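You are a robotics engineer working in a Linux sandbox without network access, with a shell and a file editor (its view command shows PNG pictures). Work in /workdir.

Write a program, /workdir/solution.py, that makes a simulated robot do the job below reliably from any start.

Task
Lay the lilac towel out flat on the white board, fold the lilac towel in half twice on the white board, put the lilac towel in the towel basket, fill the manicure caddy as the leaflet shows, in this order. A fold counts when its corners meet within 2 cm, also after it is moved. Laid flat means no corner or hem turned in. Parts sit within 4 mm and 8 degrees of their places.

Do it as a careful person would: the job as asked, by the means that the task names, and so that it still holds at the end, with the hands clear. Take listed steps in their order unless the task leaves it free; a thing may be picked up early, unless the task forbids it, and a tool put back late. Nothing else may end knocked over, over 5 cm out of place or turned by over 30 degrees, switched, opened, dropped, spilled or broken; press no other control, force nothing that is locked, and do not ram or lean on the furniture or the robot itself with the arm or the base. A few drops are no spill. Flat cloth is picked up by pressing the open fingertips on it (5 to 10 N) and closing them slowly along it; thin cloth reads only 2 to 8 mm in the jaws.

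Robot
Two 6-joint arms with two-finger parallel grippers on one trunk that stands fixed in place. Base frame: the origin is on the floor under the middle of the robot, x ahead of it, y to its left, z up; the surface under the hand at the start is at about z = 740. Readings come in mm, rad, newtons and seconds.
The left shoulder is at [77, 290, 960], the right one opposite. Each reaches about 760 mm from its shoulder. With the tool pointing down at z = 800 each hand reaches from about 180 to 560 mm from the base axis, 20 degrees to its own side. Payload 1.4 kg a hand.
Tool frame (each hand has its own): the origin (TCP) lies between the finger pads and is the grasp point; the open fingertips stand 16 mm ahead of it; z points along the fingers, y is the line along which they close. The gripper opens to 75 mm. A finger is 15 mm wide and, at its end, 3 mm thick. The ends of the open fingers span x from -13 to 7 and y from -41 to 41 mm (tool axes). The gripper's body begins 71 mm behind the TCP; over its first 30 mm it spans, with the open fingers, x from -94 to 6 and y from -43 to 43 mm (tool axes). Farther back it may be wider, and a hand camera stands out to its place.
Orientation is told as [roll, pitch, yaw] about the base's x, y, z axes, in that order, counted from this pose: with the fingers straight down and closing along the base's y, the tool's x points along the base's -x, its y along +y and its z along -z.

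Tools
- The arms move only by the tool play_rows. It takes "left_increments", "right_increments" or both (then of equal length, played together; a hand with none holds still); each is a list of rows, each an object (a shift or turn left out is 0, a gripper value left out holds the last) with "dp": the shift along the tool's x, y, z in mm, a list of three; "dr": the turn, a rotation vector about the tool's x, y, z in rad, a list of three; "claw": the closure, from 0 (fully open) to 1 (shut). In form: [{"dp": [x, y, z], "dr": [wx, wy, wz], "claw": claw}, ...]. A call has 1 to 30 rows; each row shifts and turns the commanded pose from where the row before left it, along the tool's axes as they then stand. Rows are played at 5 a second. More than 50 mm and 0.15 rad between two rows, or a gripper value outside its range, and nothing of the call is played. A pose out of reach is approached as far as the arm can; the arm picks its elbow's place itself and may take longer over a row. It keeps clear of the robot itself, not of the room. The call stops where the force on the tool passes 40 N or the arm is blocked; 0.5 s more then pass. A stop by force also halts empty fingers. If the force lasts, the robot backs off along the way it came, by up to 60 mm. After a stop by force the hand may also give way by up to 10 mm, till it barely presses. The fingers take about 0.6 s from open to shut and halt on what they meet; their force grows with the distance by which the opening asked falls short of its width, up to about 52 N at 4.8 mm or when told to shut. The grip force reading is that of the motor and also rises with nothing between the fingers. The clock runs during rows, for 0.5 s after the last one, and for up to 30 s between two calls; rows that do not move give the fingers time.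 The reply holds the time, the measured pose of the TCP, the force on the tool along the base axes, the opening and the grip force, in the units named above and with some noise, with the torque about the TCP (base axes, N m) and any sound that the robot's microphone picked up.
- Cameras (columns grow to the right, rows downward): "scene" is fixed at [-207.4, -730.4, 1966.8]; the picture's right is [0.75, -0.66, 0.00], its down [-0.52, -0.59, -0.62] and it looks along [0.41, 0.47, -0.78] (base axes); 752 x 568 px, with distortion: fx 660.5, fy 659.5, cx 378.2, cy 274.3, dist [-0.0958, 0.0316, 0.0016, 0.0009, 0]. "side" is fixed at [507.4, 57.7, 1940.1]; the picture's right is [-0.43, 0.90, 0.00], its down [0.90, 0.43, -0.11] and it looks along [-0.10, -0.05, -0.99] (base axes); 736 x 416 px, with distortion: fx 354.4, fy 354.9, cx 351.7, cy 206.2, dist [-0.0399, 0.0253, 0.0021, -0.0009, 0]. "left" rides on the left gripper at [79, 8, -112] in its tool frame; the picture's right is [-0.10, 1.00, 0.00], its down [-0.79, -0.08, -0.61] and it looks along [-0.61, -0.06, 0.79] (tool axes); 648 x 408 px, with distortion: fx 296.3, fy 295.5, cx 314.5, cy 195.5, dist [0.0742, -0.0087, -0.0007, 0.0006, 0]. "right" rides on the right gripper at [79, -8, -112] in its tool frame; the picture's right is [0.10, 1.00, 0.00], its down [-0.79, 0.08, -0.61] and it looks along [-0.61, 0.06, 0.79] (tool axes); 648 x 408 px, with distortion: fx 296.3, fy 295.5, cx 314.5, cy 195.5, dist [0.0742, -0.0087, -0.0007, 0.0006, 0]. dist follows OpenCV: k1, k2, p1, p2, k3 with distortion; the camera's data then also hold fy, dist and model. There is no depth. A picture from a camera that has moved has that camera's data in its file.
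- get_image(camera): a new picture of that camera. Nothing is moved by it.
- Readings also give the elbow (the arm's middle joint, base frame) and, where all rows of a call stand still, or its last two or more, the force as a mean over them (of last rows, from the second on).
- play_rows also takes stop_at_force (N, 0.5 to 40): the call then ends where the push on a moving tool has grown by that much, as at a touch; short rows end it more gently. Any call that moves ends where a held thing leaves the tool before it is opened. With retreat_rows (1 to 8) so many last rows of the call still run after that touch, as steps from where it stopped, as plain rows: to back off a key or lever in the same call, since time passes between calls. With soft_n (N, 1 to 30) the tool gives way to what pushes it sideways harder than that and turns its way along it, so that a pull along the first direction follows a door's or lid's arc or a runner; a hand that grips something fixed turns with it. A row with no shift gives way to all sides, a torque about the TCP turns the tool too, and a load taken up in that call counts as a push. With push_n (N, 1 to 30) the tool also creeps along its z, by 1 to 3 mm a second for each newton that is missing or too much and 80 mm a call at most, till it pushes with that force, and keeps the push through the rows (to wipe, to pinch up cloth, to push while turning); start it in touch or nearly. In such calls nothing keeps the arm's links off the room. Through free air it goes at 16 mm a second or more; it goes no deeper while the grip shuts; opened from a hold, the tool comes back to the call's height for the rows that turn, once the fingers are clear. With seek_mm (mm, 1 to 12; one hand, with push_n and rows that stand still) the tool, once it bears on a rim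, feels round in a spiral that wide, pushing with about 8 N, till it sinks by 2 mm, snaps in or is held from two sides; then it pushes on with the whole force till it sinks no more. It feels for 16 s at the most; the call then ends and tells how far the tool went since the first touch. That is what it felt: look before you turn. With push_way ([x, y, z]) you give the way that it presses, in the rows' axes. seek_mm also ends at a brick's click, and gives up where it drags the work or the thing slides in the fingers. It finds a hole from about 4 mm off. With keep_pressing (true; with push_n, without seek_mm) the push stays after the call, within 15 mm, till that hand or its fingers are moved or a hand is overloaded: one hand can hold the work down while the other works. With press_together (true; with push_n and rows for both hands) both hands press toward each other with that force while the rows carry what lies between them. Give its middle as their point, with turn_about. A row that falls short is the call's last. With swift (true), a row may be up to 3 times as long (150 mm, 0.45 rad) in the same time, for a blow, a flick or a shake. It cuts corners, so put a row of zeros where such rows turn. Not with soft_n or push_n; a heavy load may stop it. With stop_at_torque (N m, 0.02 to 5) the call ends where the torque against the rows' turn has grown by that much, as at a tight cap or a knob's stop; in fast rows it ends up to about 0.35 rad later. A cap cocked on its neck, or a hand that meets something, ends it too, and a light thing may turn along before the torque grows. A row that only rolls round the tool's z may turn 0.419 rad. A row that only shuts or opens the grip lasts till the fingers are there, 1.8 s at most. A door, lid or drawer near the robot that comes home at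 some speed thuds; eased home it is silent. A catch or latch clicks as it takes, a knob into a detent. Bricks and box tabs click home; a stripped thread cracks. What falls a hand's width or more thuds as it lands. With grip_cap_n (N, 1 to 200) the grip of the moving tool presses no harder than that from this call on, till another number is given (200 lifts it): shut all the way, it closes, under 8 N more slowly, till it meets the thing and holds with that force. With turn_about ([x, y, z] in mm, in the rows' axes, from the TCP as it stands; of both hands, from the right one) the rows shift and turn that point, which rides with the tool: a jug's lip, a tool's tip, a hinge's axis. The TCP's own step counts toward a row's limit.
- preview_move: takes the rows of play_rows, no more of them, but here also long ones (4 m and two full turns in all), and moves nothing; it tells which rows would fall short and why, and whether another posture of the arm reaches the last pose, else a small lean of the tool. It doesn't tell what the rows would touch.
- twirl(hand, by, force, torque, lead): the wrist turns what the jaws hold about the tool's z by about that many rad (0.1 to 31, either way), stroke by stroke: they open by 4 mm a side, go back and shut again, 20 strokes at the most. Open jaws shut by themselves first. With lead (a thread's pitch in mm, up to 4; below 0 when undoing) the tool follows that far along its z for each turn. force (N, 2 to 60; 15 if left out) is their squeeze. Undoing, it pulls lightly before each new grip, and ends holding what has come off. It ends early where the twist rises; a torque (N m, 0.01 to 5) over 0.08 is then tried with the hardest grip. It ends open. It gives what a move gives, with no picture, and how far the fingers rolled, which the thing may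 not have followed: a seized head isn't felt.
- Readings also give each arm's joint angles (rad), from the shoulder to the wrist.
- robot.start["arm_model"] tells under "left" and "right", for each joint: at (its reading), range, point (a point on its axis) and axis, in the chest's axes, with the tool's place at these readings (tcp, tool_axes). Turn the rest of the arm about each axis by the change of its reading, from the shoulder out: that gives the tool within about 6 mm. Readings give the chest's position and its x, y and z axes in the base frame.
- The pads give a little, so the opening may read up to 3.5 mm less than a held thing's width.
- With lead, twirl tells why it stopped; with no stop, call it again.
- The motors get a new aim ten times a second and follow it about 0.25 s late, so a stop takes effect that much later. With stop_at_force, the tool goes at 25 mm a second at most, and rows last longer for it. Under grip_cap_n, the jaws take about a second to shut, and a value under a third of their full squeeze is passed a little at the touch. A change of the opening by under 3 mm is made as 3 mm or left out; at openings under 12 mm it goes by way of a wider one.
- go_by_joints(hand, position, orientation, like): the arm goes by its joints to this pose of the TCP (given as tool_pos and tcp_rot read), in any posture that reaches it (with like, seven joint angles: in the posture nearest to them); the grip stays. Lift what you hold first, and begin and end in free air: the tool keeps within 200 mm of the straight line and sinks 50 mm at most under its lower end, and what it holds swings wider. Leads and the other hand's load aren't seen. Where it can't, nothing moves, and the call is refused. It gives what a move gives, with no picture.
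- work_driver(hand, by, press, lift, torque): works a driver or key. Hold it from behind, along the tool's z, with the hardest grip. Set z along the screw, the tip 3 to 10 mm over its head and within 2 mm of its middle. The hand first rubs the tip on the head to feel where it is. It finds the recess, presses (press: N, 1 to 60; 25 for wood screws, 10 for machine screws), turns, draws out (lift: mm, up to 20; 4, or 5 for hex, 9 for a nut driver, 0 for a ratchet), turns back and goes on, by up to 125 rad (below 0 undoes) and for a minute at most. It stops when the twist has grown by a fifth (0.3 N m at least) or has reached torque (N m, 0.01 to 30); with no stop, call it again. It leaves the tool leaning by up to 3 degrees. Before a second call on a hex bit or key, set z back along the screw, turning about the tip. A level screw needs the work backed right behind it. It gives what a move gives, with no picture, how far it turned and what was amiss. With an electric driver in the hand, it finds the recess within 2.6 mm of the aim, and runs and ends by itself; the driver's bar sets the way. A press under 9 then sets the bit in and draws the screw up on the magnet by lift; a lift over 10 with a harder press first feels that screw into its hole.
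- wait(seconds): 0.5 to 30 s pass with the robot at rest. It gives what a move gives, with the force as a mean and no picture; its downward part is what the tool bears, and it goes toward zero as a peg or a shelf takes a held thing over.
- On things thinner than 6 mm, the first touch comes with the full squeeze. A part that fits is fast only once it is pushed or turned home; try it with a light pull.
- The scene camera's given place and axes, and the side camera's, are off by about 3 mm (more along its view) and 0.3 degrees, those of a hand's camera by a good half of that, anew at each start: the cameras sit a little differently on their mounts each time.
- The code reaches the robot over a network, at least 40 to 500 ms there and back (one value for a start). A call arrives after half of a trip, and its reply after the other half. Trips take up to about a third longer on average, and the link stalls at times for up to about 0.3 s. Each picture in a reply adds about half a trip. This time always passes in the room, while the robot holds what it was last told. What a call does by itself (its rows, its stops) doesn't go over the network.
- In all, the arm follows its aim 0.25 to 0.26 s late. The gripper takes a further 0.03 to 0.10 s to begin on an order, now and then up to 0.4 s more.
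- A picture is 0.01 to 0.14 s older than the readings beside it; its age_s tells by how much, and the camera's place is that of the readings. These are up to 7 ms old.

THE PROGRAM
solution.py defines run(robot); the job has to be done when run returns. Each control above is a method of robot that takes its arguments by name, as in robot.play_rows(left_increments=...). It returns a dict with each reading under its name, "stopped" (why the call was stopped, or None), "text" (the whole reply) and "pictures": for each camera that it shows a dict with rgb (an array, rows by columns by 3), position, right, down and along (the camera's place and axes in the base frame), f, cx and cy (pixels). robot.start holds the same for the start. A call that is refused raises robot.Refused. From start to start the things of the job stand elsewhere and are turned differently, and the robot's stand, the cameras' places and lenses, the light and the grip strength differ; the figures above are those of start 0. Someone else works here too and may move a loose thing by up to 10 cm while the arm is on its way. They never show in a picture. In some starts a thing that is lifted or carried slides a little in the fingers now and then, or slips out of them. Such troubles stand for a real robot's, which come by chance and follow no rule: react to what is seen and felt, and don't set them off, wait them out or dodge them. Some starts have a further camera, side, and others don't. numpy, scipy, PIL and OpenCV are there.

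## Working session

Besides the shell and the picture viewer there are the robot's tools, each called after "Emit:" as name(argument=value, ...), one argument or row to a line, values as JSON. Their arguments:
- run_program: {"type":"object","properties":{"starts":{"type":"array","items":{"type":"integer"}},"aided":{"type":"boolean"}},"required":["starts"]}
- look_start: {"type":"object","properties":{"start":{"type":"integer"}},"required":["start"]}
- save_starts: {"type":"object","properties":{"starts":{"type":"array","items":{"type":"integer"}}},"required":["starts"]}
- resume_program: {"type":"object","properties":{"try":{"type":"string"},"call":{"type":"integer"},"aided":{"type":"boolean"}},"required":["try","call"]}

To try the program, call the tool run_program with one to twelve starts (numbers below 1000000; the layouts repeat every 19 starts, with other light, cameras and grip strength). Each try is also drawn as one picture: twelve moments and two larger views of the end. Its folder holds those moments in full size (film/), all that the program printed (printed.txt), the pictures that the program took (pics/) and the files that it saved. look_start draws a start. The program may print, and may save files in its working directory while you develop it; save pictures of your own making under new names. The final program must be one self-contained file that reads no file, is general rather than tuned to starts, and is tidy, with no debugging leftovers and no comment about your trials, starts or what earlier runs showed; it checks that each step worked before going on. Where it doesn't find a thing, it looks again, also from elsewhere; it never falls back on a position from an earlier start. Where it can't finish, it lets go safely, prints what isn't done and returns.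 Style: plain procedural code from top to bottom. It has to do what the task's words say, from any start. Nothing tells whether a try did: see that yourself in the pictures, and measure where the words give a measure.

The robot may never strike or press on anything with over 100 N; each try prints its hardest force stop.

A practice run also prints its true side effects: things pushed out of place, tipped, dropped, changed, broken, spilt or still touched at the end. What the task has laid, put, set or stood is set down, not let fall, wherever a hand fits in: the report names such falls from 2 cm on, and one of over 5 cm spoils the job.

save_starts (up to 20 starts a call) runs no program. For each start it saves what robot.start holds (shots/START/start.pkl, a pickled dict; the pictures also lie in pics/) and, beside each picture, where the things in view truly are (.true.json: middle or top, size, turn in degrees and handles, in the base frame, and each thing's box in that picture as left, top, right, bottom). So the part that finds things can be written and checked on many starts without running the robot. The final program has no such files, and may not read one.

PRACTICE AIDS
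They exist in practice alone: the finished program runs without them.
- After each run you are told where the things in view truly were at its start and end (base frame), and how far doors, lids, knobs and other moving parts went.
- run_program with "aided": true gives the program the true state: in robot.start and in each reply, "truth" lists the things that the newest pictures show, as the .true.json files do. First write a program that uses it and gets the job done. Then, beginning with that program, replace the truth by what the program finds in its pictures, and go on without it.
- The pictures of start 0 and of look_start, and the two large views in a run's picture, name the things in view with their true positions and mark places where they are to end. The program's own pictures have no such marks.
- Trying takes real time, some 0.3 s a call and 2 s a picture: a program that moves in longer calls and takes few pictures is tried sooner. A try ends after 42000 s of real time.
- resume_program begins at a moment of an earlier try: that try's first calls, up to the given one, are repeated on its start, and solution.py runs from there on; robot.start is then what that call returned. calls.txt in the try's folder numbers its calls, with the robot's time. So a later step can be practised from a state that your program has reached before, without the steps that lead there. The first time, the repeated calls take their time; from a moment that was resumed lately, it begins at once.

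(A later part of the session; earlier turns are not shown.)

```bash
cd /workdir; cat src/10_head* src/20_kin* src/30_cam* src/40_move*
```

```text
"""Flatten, fold and put away the lilac towel, then fill the manicure caddy.

Lengths are in mm, angles in rad, places in the base frame. The hand cameras do the seeing. The white
board and the caddy have known shapes, so every picture of them also corrects the arms' readings.
"""
from types import SimpleNamespace

import cv2
import numpy as np
from scipy import ndimage
from scipy.spatial.transform import Rotation

HANDS = ("left", "right")
SIDE = {"left": 1.0, "right": -1.0}
OTHER = {"left": "right", "right": "left"}
UP = np.array([0.0, 0.0, 1.0])

TABLE_Z = 740.0
BOARD_Z = 745.0
BOARD_SIZE = np.array([360.0, 440.0])
BASKET_SIZE = np.array([280.0, 240.0])
BASKET_RIM = 784.0
SHELF_TOP = 876.0
SHELF_SIZE = np.array([304.0, 900.0])


class GiveUp(Exception):
    """A step cannot be finished."""


# ---------------------------------------------------------------- geometry and the arms' kinematics

UPPER_ARM, FOREARM, FOREARM_BEND, WRIST_LINK = 264.0, 252.2, 0.2397, 74.0
TOOL_OFFSET = np.array([44.0, 0.0, 166.3])
JOINT_LOW = np.array([-2.5, -1.0, 0.50, -1.45, -1.45, -1.98])
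JOINT_HIGH = np.array([2.5, 2.0, 2.90, 1.48, 1.45, 1.98])
JOINT_STIFFNESS = np.array([80.0, 80.0, 80.0, 10.0, 10.0, 10.0])
JOINT_DRAG = np.radians([0.2, 0.85, 0.5, 0.6, 0.4, 0.3])
FINGERTIP = np.array([4.0, 0.0, 16.0])


def unit(v):
    v = np.asarray(v, float)
    return v / (np.linalg.norm(v, axis=-1, keepdims=True) + 1e-12)


def norm(v):
    return np.linalg.norm(v, axis=-1)


def wrap(angle):
    return (angle + np.pi) % (2 * np.pi) - np.pi


def heading(angle):
    return np.stack([np.cos(angle), np.sin(angle)], -1)


def bearing(v):
    return np.arctan2(v[..., 1], v[..., 0])


def at_height(xy, z):
    xy = np.asarray(xy, float)[..., :2]
    return np.concatenate([xy, np.broadcast_to(np.asarray(z, float), xy.shape[:-1])[..., None]], -1)


def turn(axis, angle):
    """Rotation matrices about the x, y or z axis (0, 1, 2)."""
    angle = np.asarray(angle, float)
    i, j = (axis + 1) % 3, (axis + 2) % 3
    m = np.zeros(angle.shape + (3, 3))
    m[..., axis, axis] = 1
    m[..., i, i] = m[..., j, j] = np.cos(angle)
    m[..., j, i] = np.sin(angle)
    m[..., i, j] = -m[..., j, i]
    return m


def rot_of(vector):
    return cv2.Rodrigues(np.asarray(vector, float))[0]


def vec_of(matrix):
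    return Rotation.from_matrix(matrix).as_rotvec()


def tool_axes(yaw, pitch):
    """Fingers down and closing level, leaning forward by pitch, facing the way yaw."""
    return turn(2, yaw) @ turn(1, np.pi - np.asarray(pitch, float))


def arm_base(hand):
    return np.array([60.0, 300.0 * SIDE[hand], 960.0])


def azimuth(hand, place):
    return bearing(np.asarray(place)[..., :2] - arm_base(hand)[:2])


def chain(hand, q):
    """The tool's place and axes, and a point on and the direction of each joint's axis."""
    plane = turn(2, q[0])
    tilt = np.cumsum(q[1:4])
    shoulder = arm_base(hand) + 20.0 * plane[:, 0]
    elbow = shoulder + UPPER_ARM * plane @ turn(1, tilt[0])[:, 2]
    wrist = elbow + FOREARM * plane @ turn(1, tilt[1] - FOREARM_BEND)[:, 2]
    link = plane @ turn(1, tilt[2])
    cross = wrist + WRIST_LINK * link[:, 2]
    axes = link @ turn(0, q[4]) @ turn(2, q[5])
    points = np.array([arm_base(hand), shoulder, elbow, wrist, cross, cross])
    ways = np.array([UP, plane[:, 1], plane[:, 1], plane[:, 1], link[:, 0], axes[:, 2]])
    return cross + axes @ TOOL_OFFSET, axes, points, ways


def joints_for(hand, place, axes):
    """Joint angles for tool poses; a pose that is too far gives a straight elbow."""
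    cross = place - axes @ TOOL_OFFSET - arm_base(hand)
    swing = bearing(cross)
    m = turn(2, -swing) @ axes
    tilt = np.arctan2(m[..., 0, 2], m[..., 2, 2]) % (2 * np.pi)
    out = norm(cross[..., :2]) - 20.0 - WRIST_LINK * np.sin(tilt)
    high = cross[..., 2] - WRIST_LINK * np.cos(tilt)
    bend = np.arccos(np.clip((out ** 2 + high ** 2 - UPPER_ARM ** 2 - FOREARM ** 2) / (2 * UPPER_ARM * FOREARM), -1, 1))
    shoulder = np.arctan2(out, high) - np.arctan2(FOREARM * np.sin(bend), UPPER_ARM + FOREARM * np.cos(bend))
    elbow = bend + FOREARM_BEND
    return np.stack([swing, shoulder, elbow, tilt - shoulder - elbow, -np.arcsin(np.clip(m[..., 1, 2], -1, 1)),
                     np.arctan2(m[..., 1, 0], m[..., 1, 1])], -1)


def joint_room(q):
    """How far the joints are from their ends; below zero is out of reach."""
    return np.minimum(q - JOINT_LOW, JOINT_HIGH - q).min(-1)


def read_pose(reply, hand):
    axes = Rotation.from_euler("xyz", reply[hand + "_tcp_rot"]).as_matrix() @ tool_axes(0.0, 0.0)
    return np.array(reply[hand + "_tool_pos"], float), axes


# ---------------------------------------------------------------- cameras and self-calibration
#
# One Kalman filter holds, for each arm, joint offsets (6), sag of shoulder and elbow (2), a shift of
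# its foot (3), the camera's seat (6) and the play that the joints have at present (6), and then
# x, y and yaw of the board and of the caddy.

ARM_SIGMA = np.r_[np.radians([0.7, 1.5, 1.5, 2.5, 1.5, 1.2, 0.5, 0.5]), 7.0, 3.0, 3.0,
                  [1.2] * 3, [0.003] * 3, np.radians([0.15, 0.15, 0.2, 0.3, 0.3, 0.3])]
SLOT = {"left": slice(0, 23), "right": slice(23, 46), "board": slice(46, 49), "caddy": slice(49, 52)}
FINGER_PARTS = (np.array([[8, -1, 17], [-8, -1, 17], [8, 3, 17], [8, 8, -15], [-32, -1, -12], [8, -1, -15]], float),
                np.array([[8, 8, -15], [-32, -1, -12], [8, -1, -15], [7, 27, -52], [7, 28, -70], [-50, -1, -36],
                          [-50, -1, -70], [-50, 28, -70]], float))
PALM = np.array([[x, y, z] for x in (-20, 8) for y in (-45, 45) for z in (-59, -100)], float)


def true_joints(st, hand, q, belief=None):
    x = (st.belief if belief is None else belief)[SLOT[hand]]
    forearm = np.sin(q[1] + q[2] - FOREARM_BEND)
    sag = np.array([0, x[6] * (np.sin(q[1]) + forearm - 1.5), x[7] * (forearm - 0.9), 0, 0, 0])
    return q + x[:6] + sag + x[17:] * np.exp(-norm(q - st.seen_at[hand]) / 0.8)


def true_pose(st, hand, q, belief=None):
    place, axes = chain(hand, true_joints(st, hand, q, belief))[:2]
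    return place + (st.belief if belief is None else belief)[SLOT[hand]][8:11], axes


def joints_to_read(st, hand, place, axes):
    """The joint readings at which the tool truly has this pose."""
    q = joints_for(hand, place - st.belief[SLOT[hand]][8:11], axes)
    middle = q.reshape(-1, 6).mean(0)
    return q - (true_joints(st, hand, middle) - middle)


def seat_camera(st, view, belief=None):
    """The view with its camera where the calibration puts it."""
    x = (st.belief if belief is None else belief)[SLOT[view.name]]
    place, axes = true_pose(st, view.name, view.q, belief)
    own = st.camera[view.name]
    return SimpleNamespace(**{**vars(view), "place": place + axes @ (own.place + x[11:14]), "tool": place,
                              "tool_axes": axes, "axes": axes @ rot_of(x[14:17]) @ own.axes})


def raw_view(name, picture):
    u, _, vt = np.linalg.svd(np.array([picture["right"], picture["down"], picture["along"]], float).T)
    lens = np.array([[picture["f"], 0, picture["cx"]], [0, picture.get("fy", picture["f"]), picture["cy"]], [0, 0, 1.0]])
    return SimpleNamespace(name=name, rgb=np.asarray(picture["rgb"]), place=np.array(picture["position"], float),
                           axes=u @ vt, lens=lens, dist=np.array(picture.get("dist", np.zeros(5)), float))


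def finger_mask(st, hand, width):
    """The part of a hand's picture that its own gripper leaves free."""
    own = st.camera[hand]
    free = np.ones(own.rgb.shape[:2], np.uint8)
    for part in [PALM] + [(part + [0, width / 2, 0]) * [1, side, 1] for part in FINGER_PARTS for side in (-1, 1)]:
        cv2.fillConvexPoly(free, cv2.convexHull(np.int32(project(own, part))), 0)
    return cv2.erode(free, np.ones((7, 7), np.uint8))


def hide_arm(st, view, hand):
    """Leave out of a view what this arm covers."""
    place, axes = pose_now(st, hand)
    joints = chain(hand, joints_now(st, hand))[2]
    centres, radii = balls(place, axes, st.reply[hand + "_grip_width"])
    centres = np.concatenate([centres] + [np.linspace(joints[i], joints[i + 1], 9) for i in (1, 2, 3)])
    radii = np.r_[radii + 10, np.full(27, 60.0)]
    depths = (centres - view.place) @ view.axes[:, 2]
    for pixel, depth, radius in zip(project(view, centres), depths, radii):
        if depth > radius:
            cv2.circle(view.free, (int(pixel[0]), int(pixel[1])), int(1.15 * view.lens[0, 0] * radius / depth), 0, -1)


def past_shelf(eye, points):
    """Whether the lines of sight from eye down through these points miss the robot's own shelf."""
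    way = points - eye
    level = eye + way * ((SHELF_TOP - eye[..., 2]) / np.minimum(way[..., 2], -1e-6))[..., None]
    return (eye[..., 2] < SHELF_TOP) | (np.abs(level[..., :2]) > SHELF_SIZE / 2 + 3).any(-1)


def make_view(st, name, picture):
    view = raw_view(name, picture)
    view.soft = cv2.GaussianBlur(view.rgb.astype(np.float32), (0, 0), 0.7) + 3.0
    view.free = np.ones(view.rgb.shape[:2], np.uint8)
    if name in HANDS:
        axes = view.axes @ st.camera[name].axes.T
        view.q = joints_for(name, view.place - axes @ st.camera[name].place, axes)
        view.free = finger_mask(st, name, st.reply[name + "_grip_width"])
        view = seat_camera(st, view)
    pixels = np.stack(np.meshgrid(*[np.arange(0, size + 7, 8) for size in view.free.shape[::-1]]), -1)
    clear = past_shelf(view.place, view.place + rays(view, pixels)).astype(np.uint8)
    view.free &= cv2.erode(np.kron(clear, np.ones((8, 8), np.uint8)), np.ones((9, 9), np.uint8))[:len(view.free), :view.free.shape[1]]
    for hand in HANDS:
        if hand != name:
            hide_arm(st, view, hand)
    return view


def look(st, name):
    return make_view(st, name, st.robot.get_image(camera=name)["pictures"][name])


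def project(view, points):
    local = (np.asarray(points, float) - view.place) @ view.axes
    depth = np.maximum(local[..., 2], 1.0)
    x, y = local[..., 0] / depth, local[..., 1] / depth
    k1, k2, p1, p2, k3 = view.dist
    r2 = np.minimum(x * x + y * y, 2.2)
    gain = 1 + r2 * (k1 + r2 * (k2 + r2 * k3))
    u = view.lens[0, 0] * (x * gain + 2 * p1 * x * y + p2 * (r2 + 2 * x * x)) + view.lens[0, 2]
    v = view.lens[1, 1] * (y * gain + p1 * (r2 + 2 * y * y) + 2 * p2 * x * y) + view.lens[1, 2]
    return np.clip(np.stack([u, v], -1), -5000, 5000)


def rays(view, pixels):
    pixels = np.asarray(pixels, float)
    flat = cv2.undistortPointsIter(pixels.reshape(-1, 1, 2), view.lens, view.dist, None, None, (3, 20, 1e-7))
    return (at_height(flat.reshape(-1, 2), 1.0) @ view.axes.T).reshape(pixels.shape[:-1] + (3,))


def on_level(view, pixels, z):
    way = rays(view, pixels)
    return view.place + way * ((z - view.place[2]) / way[..., 2])[..., None]


def sample(image, pixels):
    """The image's values at these pixels; zero outside the picture."""
    flat = pixels.reshape(-1, 2).astype(np.float32)
    rows = -(-len(flat) // 1024)
    grid = np.resize(flat, (rows, 1024, 2))
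    values = cv2.remap(image.astype(np.float32), grid[..., 0], grid[..., 1], cv2.INTER_LINEAR)
    return values.reshape((-1,) + image.shape[2:])[:len(flat)].reshape(pixels.shape[:-1] + image.shape[2:])


def in_sight(view, pixels):
    return sample(view.free, pixels) > 0.99


def level_grid(low, high, step, z):
    """Points on a level; the first index runs along x, the second along y."""
    x, y = np.meshgrid(np.arange(low[0], high[0], step), np.arange(low[1], high[1], step), indexing="ij")
    return np.stack([x, y, np.full_like(x, z)], -1)


def placed(pose, points):
    """Points of a thing that stands at pose (x, y, yaw), in the base frame."""
    return np.asarray(points, float) @ turn(2, pose[2]).T + [pose[0], pose[1], 0.0]


def local_to(pose, points):
    return (np.asarray(points, float)[..., :2] - pose[:2]) @ turn(2, pose[2])[:2, :2]


def pose_of(st, thing):
    return st.belief[SLOT[thing]].copy()


def set_pose(st, thing, pose, spread):
    """Take a thing's pose as newly found, to within spread."""
    slot = SLOT[thing]
    st.belief[slot] = pose
    st.doubt[slot, :] = st.doubt[:, slot] = 0
    st.doubt[slot, slot] = np.diag(np.array([spread, spread, spread / 200]) ** 2)


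def loosen(st, thing, spread):
    st.doubt[SLOT[thing], SLOT[thing]] += np.diag(np.array([spread, spread, spread / 200]) ** 2)


def register(st, view, thing, find_edges, reaches, least):
    """Fit the calibration and the thing's pose to its edges in a hand's picture.

    find_edges(view, pose, reach) gives points of the thing, the pixels where its edges were found within
    reach of them, and the edges' normals. Returns the view as corrected, or None if they do not fit.
    """
    hand = view.name
    play = np.arange(SLOT[hand].stop - 6, SLOT[hand].stop)
    kept = np.ones(len(st.belief))
    kept[play] = 0.8 * np.exp(-norm(view.q - st.seen_at[hand]) / 0.8)
    prior, doubt = st.belief * kept, st.doubt * np.outer(kept, kept)
    doubt[play, play] += ARM_SIGMA[17:] ** 2 * (1 - kept[play] ** 2)
    seen_before, st.seen_at[hand] = st.seen_at[hand], view.q
    used = np.r_[SLOT[hand], SLOT[thing]]
    steps = np.r_[ARM_SIGMA, 1.0, 1.0, 0.005] * 0.01
    belief, trust = prior.copy(), np.linalg.inv(doubt)

    def pixels(guess, points):
        return project(seat_camera(st, view, guess), placed(guess[SLOT[thing]], points))

    for reach in reaches:
        points, found, normals = find_edges(seat_camera(st, view, belief), belief[SLOT[thing]], reach)
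        if len(points) < least:
            st.seen_at[hand] = seen_before
            return None
        now = pixels(belief, points)
        slope = np.zeros((len(points), len(belief)))
        for index, step in zip(used, steps):
            slope[:, index] = ((pixels(belief + step * (np.arange(len(belief)) == index), points) - now) * normals).sum(1) / step
        miss = ((found - now) * normals).sum(1)
        change = np.zeros(len(belief))
        for scale in (reach, reach / 2, reach / 4, reach / 6):
            left = miss - slope @ change
            weight = 1 / (1 + (left / max(scale, 0.6)) ** 2) ** 2 * min(1.0, 25 / len(points)) / 0.5 ** 2
            gained = trust + slope.T @ (slope * weight[:, None])
            change = np.linalg.solve(gained, slope.T @ (weight * miss) + trust @ (prior - belief))
        belief += change
    fits = np.abs(miss - slope @ change) < 1.2
    if fits.sum() < least or fits.mean() < 0.6 or (belief - prior) @ trust @ (belief - prior) > 45:
        st.seen_at[hand] = seen_before
        return None
    st.belief, st.doubt = belief, np.linalg.inv(gained)
    return seat_camera(st, view)


def edge_profiles(view, points, along, outward, reach):
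    """Lines of pixels across a modelled edge, running outward: middles, normals, offsets and pixels."""
    middle = project(view, points)
    way = unit(project(view, points + along) - middle)
    normals = np.stack([-way[:, 1], way[:, 0]], -1)
    normals *= np.sign(((project(view, points + outward) - middle) * normals).sum(1))[:, None]
< truncated lines 360-473 >
...[(board, (0, side + 320), (900, 600), 838), (board, (far + 230, side + 50), (400, 640), 1010)]
    if st.basket is None:
        parts.append((board, (0, -side - 310), (900, 600), BASKET_RIM + 4))
    else:
        parts += [(st.basket, way * (BASKET_SIZE / 2 - 8), np.where(way, 20, BASKET_SIZE), BASKET_RIM + 4) for way in np.r_[np.eye(2), -np.eye(2)]]
    return [block([0, 0, 0], SHELF_SIZE, SHELF_TOP + 15, 18)] + [block([*placed(pose, [*place, 0])[:2], pose[2]], size, top)
                                                                 for pose, place, size, top in parts]


def in_the_way(st, hand):
    """The blocks about the board, and one for the other hand while that holds the towel."""
    centres = balls(*pose_now(st, OTHER[hand]), 40.0)[0]
    middle = (centres.min(0) + centres.max(0)) / 2
    other = block([*middle[:2], 0], np.ptp(centres, axis=0)[:2], centres[:, 2].max() + 60, 45)
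    return [other] * (OTHER[hand] in st.grips) + round_the_board(st)


def clearance(place, axes, width, things):
    """The smallest gap between the hand and these things, the table and the robot's own stand."""
    centres, radii = balls(place, axes, width)
    stand = [block([0, 0, 0], SHELF_SIZE, SHELF_TOP), block([0, 0, 0], (0, 0), 2000, 70)]
    stand += [block([*arm_base(hand)[:2], 0], (0, 0), 1040, 70) for hand in HANDS]
    body, body_radii = balls(place, axes, width, fingers=False)
    gaps = [gap_to(thing, centres, radii) for thing in things + stand] + [(body[..., 2] - body_radii).min(-1) - BOARD_Z]
    gaps.append(gap_to(stand[0], centres, radii + SHELF_MARGINS))
    return np.min(gaps, 0)


def arms_apart(st, poses):
    """The room to spare between the two arms when the hands have these poses."""
    (a, a_radii), (b, b_radii) = [balls(*poses[hand], 40.0) for hand in HANDS]
    joints = [chain(hand, joints_to_read(st, hand, *poses[hand]))[2] for hand in HANDS]
    left, right = [np.linspace(points[1:4], points[2:5], 9).reshape(-1, 3) for points in joints]
    return min((norm(a[:, None] - b) - a_radii[:, None] - b_radii).min() - 15, norm(left[:, None] - right).min() - 150)


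def reachable(st, hand, place, axes):
    return joint_room(joints_to_read(st, hand, place, axes))


# ---------------------------------------------------------------- moving the arms

def joints_now(st, hand):
    return joints_for(hand, *read_pose(st.reply, hand))


def pose_now(st, hand):
    return true_pose(st, hand, joints_now(st, hand))


def claw_for(width):
    return float(np.clip(1 - width / 75.0, 0, 1))


def play(st, aims, widths=None, **options):
    """Play aims in joint space, one a row. widths: for a hand, the openings that it takes along the way."""
    for first in range(0, len(next(iter(aims.values()))), 30):
        rows = {}
        for hand, path in aims.items():
            place, axes = chain(hand, st.aim[hand])[:2]
            rows[hand + "_increments"] = []
            for index in range(first, min(first + 30, len(path))):
                st.aim[hand] = path[index]
                new_place, new_axes = chain(hand, path[index])[:2]
                row = {"dp": (axes.T @ (new_place - place)).tolist(), "dr": vec_of(axes.T @ new_axes).tolist()}
                if hand in (widths or {}):
                    row["claw"] = claw_for(np.broadcast_to(widths[hand], len(path))[index])
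                rows[hand + "_increments"].append(row)
                place, axes = new_place, new_axes
        st.reply = st.robot.play_rows(**rows, **options)
        if st.reply["stopped"] or "out of reach" in st.reply["text"]:
            for hand in aims:
                st.aim[hand], st.adrift[hand] = joints_now(st, hand), True
            return False
    return True


def follow(st, paths, speed=45.0, widths=None, **options):
    """Move along paths in joint space, of equal length; each joint's aim leads it by its drag."""
    aims, effort = {}, 0.0
    for hand, path in paths.items():
        moves = np.diff(np.concatenate([[joints_now(st, hand)], path]), axis=0)
        led = np.clip(path + JOINT_DRAG * np.tanh(moves * len(path) / 0.01), JOINT_LOW - 0.02, JOINT_HIGH + 0.02)
        aims[hand] = np.concatenate([[st.aim[hand]], led])
        places, axes = zip(*[chain(hand, q)[:2] for q in aims[hand]])
        turns = norm(vec_of(np.swapaxes(axes[:-1], 1, 2) @ np.array(axes[1:])))
        effort = np.maximum(effort, np.maximum(norm(np.diff(places, axis=0)) / speed, turns / 0.13))
    done = np.r_[0, np.cumsum(effort + 1e-6)]
    count = int(np.ceil(done[-1] + min(2.5, done[-1]) + 0.5))
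    pace = np.minimum(np.minimum((np.arange(count) + 1) / 2, (count - np.arange(count) - 0.5) / 3.5), 1)
    marks = np.cumsum(pace) * done[-1] / pace.sum()
    return play(st, {hand: np.stack([np.interp(marks, done, joint) for joint in path.T], -1)
                     for hand, path in aims.items()}, widths, **options)


def through(st, hand, poses):
    """A path in joint space on straight lines through true poses, from where the hand is."""
    poses, shares = [pose_now(st, hand)] + list(poses), np.linspace(0, 1, 13)[1:]
    path = []
    for (start, start_axes), (end, end_axes) in zip(poses, poses[1:]):
        first, last = joints_to_read(st, hand, start, start_axes), joints_to_read(st, hand, end, end_axes)
        swing = vec_of(start_axes.T @ end_axes)
        for share in shares:
            axes = start_axes @ rot_of(share * swing) if norm(swing) < 0.5 else true_pose(st, hand, first + share * (last - first))[1]
            path.append(joints_to_read(st, hand, start + share * (end - start), axes))
    return np.clip(path, JOINT_LOW, JOINT_HIGH)


def go(st, poses, speed=30.0, widths=None, **options):
    """Take hands on straight lines through their lists of poses."""
    return follow(st, {hand: through(st, hand, way) for hand, way in poses.items()}, speed, widths, **options)


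def swing_to(st, goals, things, widths=None, speed=45.0):
    """Take hands to poses by their joints, by a higher way where the direct one passes too near these things."""
    paths = {}
    for hand, (place, axes) in goals.items():
        start, end = joints_now(st, hand), np.clip(joints_to_read(st, hand, place, axes), JOINT_LOW, JOINT_HIGH)
        best = (-np.inf, None)
        for rise in (0.0, 0.15, 0.3, 0.5, 0.7):
            shares = np.linspace(0, 1, 25)[1:, None]
            arch = np.minimum(1.6 * np.sin(np.pi * shares), 1) * rise * np.array([0, -1, 0.25, 0.4, 0, 0])
            path = np.clip(start + shares * (end - start) + arch, JOINT_LOW, JOINT_HIGH)
            places, turned = map(np.array, zip(*[true_pose(st, hand, q) for q in path]))
            gaps = np.minimum(clearance(places, turned, 75.0, things), places[:, 2] - 790)
            spare = min((gaps - np.minimum(25, np.linspace(gaps[0], gaps[-1], len(gaps)) - 3)).min(), 0)
            best = max(best, (spare, path), key=lambda item: item[0])
        paths[hand] = best[1]
    arrived = follow(st, paths, speed, widths)
    for hand in goals:
        if arrived and st.adrift[hand]:
            anchor(st, hand)
    return arrived


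def anchor(st, hand):
    """After a stop the commanded pose is only roughly known: set it anew."""
    place, axes = chain(hand, st.aim[hand])[:2]
    angles = Rotation.from_matrix(axes @ tool_axes(0.0, 0.0).T).as_euler("xyz")
    try:
        st.reply = st.robot.go_by_joints(hand=hand, position=place.tolist(), orientation=angles.tolist(),
                                         like=st.reply[hand + "_joint angles"])
        st.adrift[hand] = bool(st.reply["stopped"])
    except st.robot.Refused:
        pass


def settle(st, goals, within=2.0, tries=3):
    """Close in on true poses, joint by joint, against the joints' drag."""
    for _ in range(tries):
        aims = {}
        for hand, (place, axes) in goals.items():
            now, now_axes = pose_now(st, hand)
            if norm(now - place) > within or norm(vec_of(now_axes.T @ axes)) > 0.01 * within:
                q, wanted = joints_now(st, hand), joints_to_read(st, hand, place, axes)
                way = np.sign(wanted - q) * (np.abs(wanted - q) > 0.0008 * within)
                lead = np.clip(way * (st.aim[hand] - q), 0.6 * JOINT_DRAG, 1.6 * JOINT_DRAG)
                aims[hand] = np.clip(q + 0.8 * (wanted - q) + way * lead, JOINT_LOW - 0.03, JOINT_HIGH + 0.03)
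        if not aims:
            return True
        shift_aims(st, aims)
    return all(norm(pose_now(st, hand)[0] - place) <= within for hand, (place, _) in goals.items())


def shift_aims(st, aims, widths=None, rows=3):
    """Bring the aims straight to these joint angles."""
    rows = max(rows, *[int(np.abs(aim - st.aim[hand]).sum() / 0.09) + 1 for hand, aim in aims.items()])
    return play(st, {hand: np.linspace(st.aim[hand], aim, rows + 1)[1:] for hand, aim in aims.items()}, widths)


def tip_pose(tip, axes):
    return tip - axes @ FINGERTIP, axes


def tip_now(st, hand):
    place, axes = pose_now(st, hand)
    return place + axes @ FINGERTIP


def least_costly(st, hand, tip, axes, cost, things, width, room=0.05):
    """Of these axes, the least costly with which the fingertips get to tip: (cost, pose), or (inf, None)."""
    place = tip - axes @ FINGERTIP
    q = joints_to_read(st, hand, place, axes)
    cost = np.where(joint_room(q) > room, cost + np.maximum(0.85 - q[:, 2], 0), np.inf)
    fit = np.isfinite(cost)
    cost[fit] += np.where(clearance(place[fit], axes[fit], width, things) > 5, 0, np.inf)
    best = cost.argmin()
    return cost[best], (place[best], axes[best]) if np.isfinite(cost[best]) else None


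def leaning(st, hand, tip, axes, things, width=5.0):
    """The pose nearest to these axes that has the fingertips at tip, or as near to it as the arm reaches."""
    spin, lean = [grid.ravel() for grid in np.meshgrid(np.arange(-12, 13) * 0.15, np.arange(-10, 29) * 0.05)]
    facing = turn(2, azimuth(hand, tip))
    easy = arm_base(hand) + 400 * turn(2, azimuth(hand, pose_of(st, "board")))[:, 0]
    for share in np.linspace(0, 1, 21):
        choices = facing @ turn(1, -lean) @ facing.T @ turn(2, spin) @ rot_of(min(4 * share, 1) * np.cross(UP, axes[:, 2])) @ axes
        pose = least_costly(st, hand, tip + share * (easy - tip) * [1, 1, 0], choices, np.abs(lean) + 1.5 * np.abs(spin), things, width)[1]
        if pose is not None:
            return pose
    raise GiveUp("the arm does not get there")


def pressing(hand, q, force):
    """The aim at which an arm that is held at q pushes with this force at its fingertips."""
    place, axes, points, ways = chain(hand, q)
    torques = np.cross(ways, place + axes @ FINGERTIP - points) @ force / 1000
    return q + torques / JOINT_STIFFNESS + 0.6 * JOINT_DRAG * np.tanh(torques / JOINT_STIFFNESS / JOINT_DRAG)


def set_jaws(st, widths, rows=1):
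    """Open or shut the fingers, evenly over so many rows."""
    steps = {hand: np.linspace(st.reply[hand + "_grip_width"], width, rows + 1)[1:] for hand, width in widths.items()}
    tremble = np.array([0, 0, 0, 0, 0, 1e-3]) * ((rows - 1 - np.arange(rows)) % 2)[:, None]
    play(st, {hand: st.aim[hand] + tremble for hand in widths}, steps)


def park(st, hands):
    """Hands high and to the side, out of each other's way and of the cameras'."""
    spots = {hand: (np.array([290.0, 330.0 * SIDE[hand], 990.0]), tool_axes(0.0, 0.25)) for hand in hands}
    spots = {hand: spot for hand, spot in spots.items() if norm(pose_now(st, hand)[0] - spot[0]) > 40}
    if spots:
        swing_to(st, spots, round_the_board(st))


def viewpoint(st, hand, points, things, distance=420.0, unlike=(), width=0.0):
    """A pose from which this hand's camera sees the points well: steeply, from about that distance."""
    random = np.random.default_rng(0)
    count, middle, own = 30000, points.mean(0), st.camera[hand]
    margin = cv2.erode(finger_mask(st, hand, width), np.ones((25, 25), np.uint8), borderValue=0)
    sight = unit(np.c_[random.normal(0, 0.6, (count, 2)), np.ones(count)])
    tried = np.c_[middle + sight * distance * random.uniform(0.7, 1.5, (count, 1)), random.uniform(-0.3, 0.9, count),
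                  random.normal(0, 0.35, count), random.uniform(-1.8, 1.8, count)]
    for spread in (1.0, 1.0, 0.5, 0.0):
        camera = tried[:, :3]
        axes = tool_axes(azimuth(hand, camera), tried[:, 3]) @ turn(0, tried[:, 4]) @ turn(2, tried[:, 5])
        place = camera - axes @ own.place
        q = joints_to_read(st, hand, place, axes)
        fit = (joint_room(q) > 0.08) & (q[:, 2] > 0.8) & (place[:, 2] > 850)
        fit[fit] = clearance(place[fit], axes[fit], width, things) > 30
        if not fit.any():
            raise GiveUp("no pose to look from")
        place, axes, camera, q, tried = place[fit], axes[fit], camera[fit], q[fit], tried[fit]
        local, away = (points - place[:, None]) @ axes, camera[:, None] - points
        seen = sample(margin, project(own, local)) * ((local - own.place) @ own.axes[:, 2] > 50)
        seen *= past_shelf(camera[:, None], points)
        score = (4 * seen.mean(1) - np.arccos(unit(away)[..., 2]).mean(1)
                 - np.abs(np.log(norm(away).mean(1) / distance)) - 0.1 * norm(q - joints_now(st, hand)))
        for other in unlike:
            score -= 2.0 * np.exp(-(norm(unit(camera - middle) - unit(other - middle)) / 0.3) ** 2)
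        best = tried[np.argsort(-score)[:40]]
        tried = np.repeat(best, 50, 0)
        tried = np.r_[best, tried + spread * random.normal(size=tried.shape) * [30, 30, 30, 0.1, 0.1, 0.2]]
    return place[score.argmax()], axes[score.argmax()]


def board_points(st):
    return placed(pose_of(st, "board"), level_grid((-200, -240), (201, 241), 80, BOARD_Z).reshape(-1, 3))


def look_over(st, hand, points, views=(), distance=420.0):
    """Take the hand to where it sees these points, from a side that these views have not taken, and look."""
    things = in_the_way(st, hand)
    swing_to(st, {hand: viewpoint(st, hand, points, things, distance, [view.place for view in views])}, things, {hand: 0.0})
    return look_at_board(st, hand)


def locate_board(st, views):
    """Find the board in these views, else in new ones of the table ahead."""
    for hand, ahead in (("left", 400.0), ("right", 400.0), ("left", 540.0), ("right", 540.0), (None, None)):
        if find_board(st, views):
            fitted = [register(st, seat_camera(st, view), "board", board_edges, (28, 12, 5, 3), 40)
                      for view in views if view.name in HANDS]
            if any(fitted) or hand is None:
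                return
        else:
            set_pose(st, "board", (ahead or 0.0, 0.0, 0.0), 100.0)
        if hand:
            park(st, HANDS)
            things = round_the_board(st)
            views = views + [look(st, "scene")]
            swing_to(st, {hand: viewpoint(st, hand, board_points(st), things)}, things, {hand: 0.0})
            views.append(look(st, hand))
    raise GiveUp("the white board is not to be seen")
```

```bash
cd /workdir; sed -n 215,303p src/30_cam*; sed -n 1,32p src/40_move*
```

```text
    """Lines of pixels across a modelled edge, running outward: middles, normals, offsets and pixels."""
    middle = project(view, points)
    way = unit(project(view, points + along) - middle)
    normals = np.stack([-way[:, 1], way[:, 0]], -1)
    normals *= np.sign(((project(view, points + outward) - middle) * normals).sum(1))[:, None]
    offsets = np.arange(-reach - 3, reach + 3.1, 0.5)
    return middle, normals, offsets, middle[:, None] + offsets[None, :, None] * normals[:, None]


def step_offset(profiles, offsets, best, span):
    """Where each profile makes its step, within the window of span samples that starts at best."""
    window = np.take_along_axis(profiles, best[:, None] + np.arange(span + 1), 1)
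    share = np.clip((window - window[:, :1]) / (window[:, -1:] - window[:, :1] + 1e-9), 0, 1)
    return offsets[best + span] - 0.5 * (share.sum(1) - 0.5)


# ---------------------------------------------------------------- the white board

def warmth(colours):
    """Low on the board and the towel, high on wood."""
    return np.log((colours[..., 0] + 1e-3) / (colours[..., 2] + 1e-3))


def lilac(colours):
    """About zero on white, grey and wood, high on the towel."""
    return np.log((colours[..., 0] + 1) * (colours[..., 2] + 1) / (colours[..., 1] + 1) ** 2)


def rectangle(size):
    return np.array([[1, 1], [-1, 1], [-1, -1], [1, -1]]) * np.asarray(size) / 2


def board_edges(view, pose, reach):
    corners = at_height(rectangle(BOARD_SIZE), BOARD_Z)
    points = np.concatenate([np.linspace(a, b, 70)[1:-1] for a, b in zip(corners, np.roll(corners, -1, 0))])
    along = np.repeat(unit(np.roll(corners, -1, 0) - corners), 68, 0) @ turn(2, pose[2]).T
    middle, normals, offsets, lines = edge_profiles(view, placed(pose, points), along, np.cross(along, UP), reach)
    colours, free = sample(view.soft, lines), in_sight(view, lines)
    warm, blue, span = warmth(colours), colours[..., 2], 12
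    rise = warm[:, span:] - warm[:, :-span]
    rise *= free[:, span:] & free[:, :-span] & (blue[:, :-span] > np.maximum(85, 1.15 * blue[:, span:]))
    rise *= (warm[:, :-span] < 0.5) & (colours[:, :-span, 1] > 0.97 * blue[:, :-span]) & (colours[:, span:, 0] > 60)
    best, good = rise.argmax(1), rise.max(1) > 0.25
    offset = step_offset(blue, offsets, best, span)
    return points[good], (middle + offset[:, None] * normals)[good], normals[good]


def best_rectangle(score, grid, size, bands, yaws):
    """The pose of a rectangle that best fits a map. bands: (from, to, weight), by distance outside its outline."""
    step = grid[1, 0, 0] - grid[0, 0, 0]
    half = int((norm(size) / 2 + 30) / step)
    offsets = level_grid([-half * step] * 2, [(half + 0.5) * step] * 2, step, 0.0)
    best = (-np.inf, None)
    for yaw in yaws:
        outside = (np.abs(local_to(np.array([0, 0, yaw]), offsets)) - np.asarray(size) / 2).max(-1)
        kernel = np.zeros(outside.shape, np.float32)
        for low, high, weight in bands:
            band = (outside >= low) & (outside < high)
            kernel[band] = weight / band.sum()
        fit = cv2.filter2D(score.astype(np.float32), -1, kernel, borderType=cv2.BORDER_CONSTANT)
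        cell = np.unravel_index(fit.argmax(), fit.shape)
        best = max(best, (fit[cell], np.r_[grid[cell][:2], yaw]), key=lambda item: item[0])
    return best


def find_board(st, views):
    """Search these views for the board; True if it is there."""
    grid = level_grid((100, -520), (900, 520), 5.0, BOARD_Z)
    votes, count = np.zeros(grid.shape[:2]), np.zeros(grid.shape[:2])
    for view in views:
        pixels = project(view, grid)
        colours, free = sample(view.soft, pixels), in_sight(view, pixels)
        warm, light = warmth(colours), colours[..., 0] > 0.45 * np.percentile(view.soft[..., 0], 97)
        vote = free * light * np.clip((0.47 - warm) / 0.08, -1, 1) * np.where(lilac(colours) > 0.16, 0.02, 1)
        votes, count = votes + vote, count + np.abs(vote)
    fit, pose = best_rectangle(votes / np.maximum(count, 1), grid, BOARD_SIZE, ((-35, -5, 1), (5, 30, -1)), np.radians(np.arange(-42, 43, 3)))
    if fit > 0.7:
        set_pose(st, "board", pose, 10.0)
    return fit > 0.7


def look_at_board(st, hand):
    """A picture by this hand, its camera's pose corrected by the board's edges where they show."""
    view = look(st, hand)
    fitted = register(st, view, "board", board_edges, (28, 12, 5, 3), 40)
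    st.board_seen = fitted is not None
    return fitted or view


# ---------------------------------------------------------------- room for the hands

BODY_BALLS = np.array([[85, 0, -119, 31], [45, 0, -110, 22], [-44, 0, -166, 45], [-44, 0, -120, 40]]
                      + [[x, y, -88, 24] for x in (-16, -72) for y in (-32, 0, 32)], float)
FINGER_BALLS = np.array([[-3, 1, 6, 9], [-8, 2, -10, 14], [-14, 3, -28, 20], [-8, 12, -56, 17], [-34, 12, -56, 17]], float)
SHELF_MARGINS = np.repeat([0.0, 18.0, 11.0], [2, 8, 10])


def balls(place, axes, width, fingers=True):
    """Centres and radii of balls that fill the hand at these poses."""
    parts = [BODY_BALLS] + [(FINGER_BALLS + [0, width / 2, 0, 0]) * [1, side, 1, 1] for side in (-1, 1) if fingers]
    parts = np.concatenate(parts)
    return place[..., None, :] + parts[:, :3] @ np.swapaxes(axes, -1, -2), parts[:, 3]


def block(pose, size, top, rim=0.0):
    """An upright prism to keep clear of: a rectangle with a rounded rim about it."""
    return SimpleNamespace(pose=np.asarray(pose, float), size=np.asarray(size, float), top=top, rim=rim)


def gap_to(thing, centres, radii):
    beside = norm(np.maximum(np.abs(local_to(thing.pose, centres)) - thing.size / 2, 0)) - thing.rim
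    above = centres[..., 2] - thing.top
    return (np.hypot(np.maximum(beside, 0), np.maximum(above, 0)) + np.minimum(np.maximum(beside, above), 0) - radii).min(-1)


def round_the_board(st):
    """Blocks for what stands about the board: the robot's shelf, the bottles, the leaflet and the basket or, once seen, its walls."""
    board, (far, side) = pose_of(st, "board"), BOARD_SIZE / 2
    parts = [(board, (0, side + 320), (900, 600), 838), (board, (far + 230, side + 50), (400, 640), 1010)]
    if st.basket is None:
        parts.append((board, (0, -side - 310), (900, 600), BASKET_RIM + 4))
```

```bash
cd /workdir; cat src/50_outline* src/60_pinch*
```

```text
# ---------------------------------------------------------------- seeing the towel

TOWEL_LONG, TOWEL_SHORT = 366.0, 274.0
CLOTH_Z = 748.0
CELL = 2.0


def towel_map(st, view, z=CLOTH_Z):
    """The towel as this view shows it on a level about the board: its mask, what is in sight, and its shading."""
    middle = pose_of(st, "board")[:2]
    grid = level_grid(middle - (320, 600), middle + (320, 380), CELL, z)
    pixels = project(view, grid)
    colours = sample(view.soft, pixels)
    seen = in_sight(view, pixels) & (unit(view.place - grid)[..., 2] > 0.35)
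    score = cv2.GaussianBlur(lilac(colours), (0, 0), 0.7)
    cool = seen & (warmth(colours) < 0.45)
    near = cool & (np.abs(grid[..., 0] - middle[0]) < 220) & (grid[..., 1] < middle[1] + 230)
    mask = np.zeros(seen.shape, bool)
    if (score[near] > 0.2).sum() > 200:
        cloth = np.median(score[near & (score > 0.16)])
        labels, count = ndimage.label(ndimage.binary_opening(cool & (score > cloth - 0.17)))
        sizes = ndimage.sum(near, labels, np.arange(1, count + 1))
        mask = ndimage.binary_fill_holes(np.isin(labels, 1 + np.flatnonzero(sizes > 0.2 * sizes.max(initial=0))))
    return SimpleNamespace(grid=grid[..., :2], mask=mask, seen=seen, shade=np.log(colours.sum(-1) + 1), view=view,
                           area=mask.sum() * CELL ** 2)


def read_map(towel, layer, points):
    return sample(layer, ((np.asarray(points)[..., :2] - towel.grid[0, 0]) / CELL)[..., ::-1])


def outline(towel):
    """Points 2 mm apart round the towel, counterclockwise, and which of them are true edge, not the end of sight."""
    fine = cv2.resize(cv2.GaussianBlur(towel.mask.astype(np.float32), (0, 0), 0.6), None, fx=2, fy=2) > 0.4
    contours = cv2.findContours(fine.astype(np.uint8), cv2.RETR_EXTERNAL, cv2.CHAIN_APPROX_NONE)[0]
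    if not contours:
        return np.zeros((0, 2)), np.zeros(0, bool)
    points = towel.grid[0, 0] + (max(contours, key=len)[:, 0, ::-1] - 0.5) * CELL / 2
    points = ndimage.gaussian_filter1d(points, 1.5, axis=0, mode="wrap")
    if cv2.contourArea(points.astype(np.float32), True) < 0:
        points = points[::-1]
    run = np.r_[0, np.cumsum(norm(np.diff(points, axis=0)))]
    points = np.stack([np.interp(np.arange(0, run[-1], 2.0), run, column) for column in points.T], -1)
    return points, read_map(towel, ndimage.binary_erosion(towel.seen, iterations=2), points) > 0.9


def fit_line(points):
    middle = points.mean(0)
    way = np.linalg.svd(points - middle, full_matrices=False)[2][0]
    return middle, way * np.sign(way @ (points[-1] - points[0]))


def cross(a, b):
    return a[..., 0] * b[..., 1] - a[..., 1] * b[..., 0]


def towel_corners(towel):
    """The outline's corners: place, the ways and straight lengths of the two sides, and how like a hem's corner each is."""
    points, real = outline(towel)
    if len(points) < 80:
        return []
    ahead, behind = np.roll(points, -13, 0) - points, np.roll(points, 13, 0) - points
    angle = (bearing(behind) - bearing(ahead)) % (2 * np.pi)
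    corners = []
    for index in np.flatnonzero((angle == ndimage.minimum_filter1d(angle, 19, mode="wrap")) & (angle < 2.35) & real):
        lines, lengths = [], []
        for sense in (1, -1):
            chosen = (index + sense * np.arange(4, min(200, len(points) // 2))) % len(points)
            side, count = points[chosen], 12
            while count < len(side) and real[chosen[count]]:
                middle, way = fit_line(side[:count + 1])
                if np.abs(cross(side[:count + 1] - middle, way)).max() > 2.2 + 0.022 * count:
                    break
                count += 3
            lines.append((fit_line(side[:min(count, 28)]), fit_line(side[:count])[1]))
            lengths.append(2.0 * count + 6 if real[chosen[:9]].all() else 0.0)
        ((a, a_way), a_far), ((b, b_way), b_far) = lines
        place = a + a_way * cross(b - a, b_way) / (cross(a_way, b_way) + 1e-9)
        blunt = norm(points - place).min()
        if blunt > 14:
            place = points[index]
        opening = (bearing(b_way) - bearing(a_way)) % (2 * np.pi)
        inside = place + np.arange(7, 46, 2.0)[:, None, None] * a_way + np.arange(7, 46, 2.0)[None, :, None] * b_way
        rough = np.percentile(norm(np.stack(np.gradient(read_map(towel, towel.shade, inside), 2.0), -1)), 95)
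        flaws = ((opening - np.pi / 2) / 0.2) ** 2 + (max(blunt - 3, 0) / 4) ** 2 + (max(rough - 0.004, 0) / 0.008) ** 2
        flaws += sum((max(75 - length, 0) / 35) ** 2 for length in lengths)
        corners.append(SimpleNamespace(place=place, sides=np.array([a_far, b_far]), lengths=np.array(lengths), opening=opening,
                                       inward=unit(a_way + b_way), like=1 / (1 + flaws)))
    return corners


def corner_near(towel, place, within):
    """The place of the outline's corner that is nearest to this one, or None."""
    places = [corner.place for corner in towel_corners(towel) if corner.opening > 1.0 and norm(corner.place - place) < within]
    return min(places, key=lambda found: norm(found - place), default=None)


def see_towel(st, tries=3):
    """A map of the whole towel, from further places if the first picture does not show all of it."""
    views, best, points, misses = [], (0.0, None), board_points(st), 0
    for hand in ("right", "left", "right", "left") if tries else ():
        park(st, [OTHER[hand]])
        loosen(st, "board", 1.0)
        view = look_over(st, hand, points, views)
        views.append(view)
        misses = (misses + 1) * (not st.board_seen)
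        if misses == 2:
            locate_board(st, views)
            return see_towel(st, tries - 1)
        if misses and best[1] is None:
            continue
        towel = towel_map(st, view)
        if towel.area < 12000:
            points = board_points(st) - [0, 300 * (hand == "left"), 0]
            continue
        edge, real = outline(towel)
        best = max(best, (real.mean(), towel), key=lambda item: item[0])
        if best[0] > 0.98:
            break
        points = at_height(edge.mean(0) + (edge[::8] - edge.mean(0)) * 1.3, CLOTH_Z)
    if best[1] is None:
        raise GiveUp("the towel is not to be seen")
    return best[1]


def as_rectangle(st, view, size, z, board, room=BOARD_SIZE + 16):
    """The towel's corners by (far, hand), if it lies squarely within this room as a smooth rectangle of this size."""
    towel, st.flaws = towel_map(st, view, z), {}
    edge = outline(towel)[0]
    if len(edge) < 80:
        return None
    local = local_to(board, edge)
    tips = [(local @ way).argmax() for way in rectangle((2, 2))]
    sides = [edge[np.arange(a, b + len(edge) * (b < a)) % len(edge)] for a, b in zip(tips, np.roll(tips, -1))]
    if min(map(len, sides)) < 40:
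        return None
    places = []
    for before, after in zip(sides[-1:] + sides[:-1], sides):
        (a, a_way), (b, b_way) = fit_line(before[-40:-6]), fit_line(after[6:40])
        places.append(a + a_way * cross(b - a, b_way) / (cross(a_way, b_way) + 1e-9))
    places = np.array(places)
    spans = local_to(board, places) - local_to(board, np.roll(places, -1, 0))
    flaws = {"area": abs(towel.area / np.prod(size) - 1) * size[0] / 13,
             "size": np.abs(norm(spans) - np.tile(size, 2)).max() / 21,
             "skew": abs(norm(places[0] - places[2]) - norm(places[1] - places[3])) / 42,
             "blunt": norm(places - edge[tips]).max() / 16,
             "bent": max(np.abs(cross(side - a, unit(b - a))).max() for side, a, b in zip(sides, places, np.roll(places, -1, 0))) / 18,
             "turned": np.abs(spans[1::2, 0]).max() / size[1] / 0.2,
             "off": (2 * np.abs(local) / room).max()}
    st.flaws = flaws
    return dict(zip(((1, "left"), (0, "left"), (0, "right"), (1, "right")), places)) if max(flaws.values()) < 1 else None


# ---------------------------------------------------------------- holding the towel

HEM_INSET, HEM_DEPTH, CORNER_DEPTH = 20.0, 39.0, 45.0


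def square_to(way, toward):
    """The unit vector at right angles to way that points more to the side of toward."""
    across = unit([-way[1], way[0]])
    return across if across @ toward >= 0 else -across


def plan_pinch(st, hand, edge, inward, depth, corner=None, thick=2.6, margin=7.0, facing=(0, 0), rock=1.0):
    """How to pinch the towel at its edge, or None: the outer finger beyond the edge, the inner one depth within it.

    The hand leans so that both fingers bear; while they shut, the lean grows up to rock times, to keep the outer one down.
    """
    width = depth + margin
    side, pitch = [grid.ravel() for grid in np.meshgrid([-1, 1], np.arange(-4, 18) * 0.05)]
    yaw = bearing(inward) + side * np.pi / 2
    cost, pose = least_costly(st, hand, at_height(edge + inward * (depth - margin) / 2, BOARD_Z), tool_axes(yaw, pitch),
                              np.abs(pitch - 0.15) + 0.3 * (heading(yaw) @ facing < 0), in_the_way(st, hand), width, 0.07)
    if pose is None:
        return None
    return SimpleNamespace(edge=edge, inward=inward, depth=depth, margin=margin, width=width, thick=thick, corner=corner, cost=cost,
                           rock=rock, axes=rot_of(np.cross(at_height(inward, 0), UP) * thick / width) @ pose[1])


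def pinch_pose(grip, up, shut=0.0):
    """The pose at the pinch's beginning (shut 0) or end (1); the inner finger stays while the outer one sweeps in."""
    along, rock = (grip.depth - grip.margin) / 2 + shut * (grip.width / 2 - 3), 1 / max(1 - shut, 1 / grip.rock)
    axes = rot_of(np.cross(at_height(grip.inward, 0), UP) * (rock - 1) * grip.thick / grip.width) @ grip.axes
    return tip_pose(at_height(grip.edge + along * grip.inward, BOARD_Z + grip.thick * (1 - rock * (1 - shut) / 2) + up), axes)


def aim_pinch(st, hand, grip):
    """Correct a pinch by a picture from above it; False if the towel is not there any more."""
    towel = towel_map(st, look_at_board(st, hand), BOARD_Z + max(grip.thick, 3.0))
    if grip.corner is not None and read_map(towel, ndimage.binary_erosion(towel.seen, iterations=12), grip.corner) > 0.9:
        corner = corner_near(towel, grip.corner, 25)
        if corner is None:
            return False
        grip.edge, grip.corner = grip.edge + corner - grip.corner, corner
    along = np.arange(-22.0, 50.0)
    strip = grip.edge + along[:, None, None] * grip.inward + np.arange(-7, 8, 2)[:, None] * square_to(grip.inward, grip.inward)
    if read_map(towel, towel.seen, strip[:50]).min() < 0.9:
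        return True
    cloth = read_map(towel, towel.mask, strip).max(1) > 0.5
    if not cloth.any():
        return False
    if not cloth[0]:
        grip.edge = grip.edge + along[cloth.argmax()] * grip.inward
    return True


def holds(st, hand):
    return 0.8 < st.reply[hand + "_grip_width"] < 26


def side_by_side(st, spots, things):
    """Poses for these (fingertips, axes) by hand; two hands lean outward as far as keeps them clear of each other."""
    if len(spots) == 1:
        return {hand: leaning(st, hand, *spot, things) for hand, spot in spots.items()}
    hinge = unit(np.cross(UP, spots["left"][0] - spots["right"][0]))
    for lean in np.arange(0, 0.7, 0.15):
        poses = {hand: leaning(st, hand, tip, rot_of(SIDE[hand] * lean * hinge) @ axes, things) for hand, (tip, axes) in spots.items()}
        if arms_apart(st, poses) > 15:
            break
    return poses


def carry(st, ways, speed):
    """Take the hands through their lists of (fingertips, axes); False if the towel has left one of them."""
    poses = [side_by_side(st, dict(zip(ways, spots)), round_the_board(st)) for spots in zip(*ways.values())]
    arrived = go(st, {hand: [pose[hand] for pose in poses] for hand in ways}, speed)
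    st.grips = {hand: grip for hand, grip in st.grips.items() if holds(st, hand)}
    return arrived and all(hand in st.grips for hand in ways)


def pinch(st, grips, force=7.0, high=14.0):
    """Pinch the towel and raise it a little; False unless each of these hands has got it."""
    things = in_the_way(st, next(iter(grips)))
    park(st, [hand for hand in HANDS if hand not in grips and hand not in st.grips])
    above = side_by_side(st, {hand: (at_height(grip.edge + grip.inward * grip.depth / 2, BOARD_Z + high + 60), grip.axes)
                              for hand, grip in grips.items()}, things)
    if not swing_to(st, above, things, {hand: grip.width for hand, grip in grips.items()}):
        return False
    for hand, grip in grips.items():
        if not aim_pinch(st, hand, grip) and norm(grip.edge - st.missed) > 15:
            st.missed = grip.edge
            return False
    if not go(st, {hand: [pinch_pose(grip, high)] for hand, grip in grips.items()}, 18):
        return False
    settle(st, {hand: pinch_pose(grip, high) for hand, grip in grips.items()}, 2.5, 1)
    pushes = {hand: [pressing(hand, joints_to_read(st, hand, *pinch_pose(grip, 1, shut)), at_height(1.5 * shut ** 0.3 * grip.inward, -force))
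                     for shut in np.linspace(0, 1, 9)] for hand, grip in grips.items()}
    if not (go(st, {hand: [pinch_pose(grip, 3)] for hand, grip in grips.items()}, 8)
            and shift_aims(st, {hand: push[0] for hand, push in pushes.items()})):
        return False
    play(st, {hand: push[1:] for hand, push in pushes.items()}, {hand: np.linspace(grip.width, 0, 9)[1:] for hand, grip in grips.items()})
    for hand, grip in grips.items():
        grip.tip = tip_now(st, hand)
    st.grips.update(grips)
    return carry(st, {hand: [(grip.tip + 30 * UP, grip.axes)] for hand, grip in grips.items()}, 12)


def let_go(st, hands, width=40.0, way=(0, 0), steps=((0, 30), (0, 80))):
    """Open the fingers and leave in steps of (along this way, up)."""
    set_jaws(st, {hand: width for hand in hands}, 3)
    st.grips = {hand: grip for hand, grip in st.grips.items() if hand not in hands}
    go(st, {hand: [leaning(st, hand, tip_now(st, hand) + at_height(along * np.asarray(way), up), pose_now(st, hand)[1], round_the_board(st), width)
                   for along, up in steps] for hand in hands}, 14)


def brush_out(st, way):
    """Let go of a hem and brush over it, so that it unrolls."""
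    let_go(st, HANDS, 40.0, way, ((18, 3), (38, 7), (42, 70)))


def lay_back(st):
    """Lay the towel back to where it was pinched and let go of it."""
    if st.grips:
        carry(st, {hand: [((tip_now(st, hand) + grip.tip) / 2 + 30 * UP, grip.axes), (grip.tip + 10 * UP, grip.axes)]
                   for hand, grip in st.grips.items()}, 16)
    low = [hand for hand in HANDS if hand in st.grips or tip_now(st, hand)[2] < 800]
    if low:
        let_go(st, low)
```

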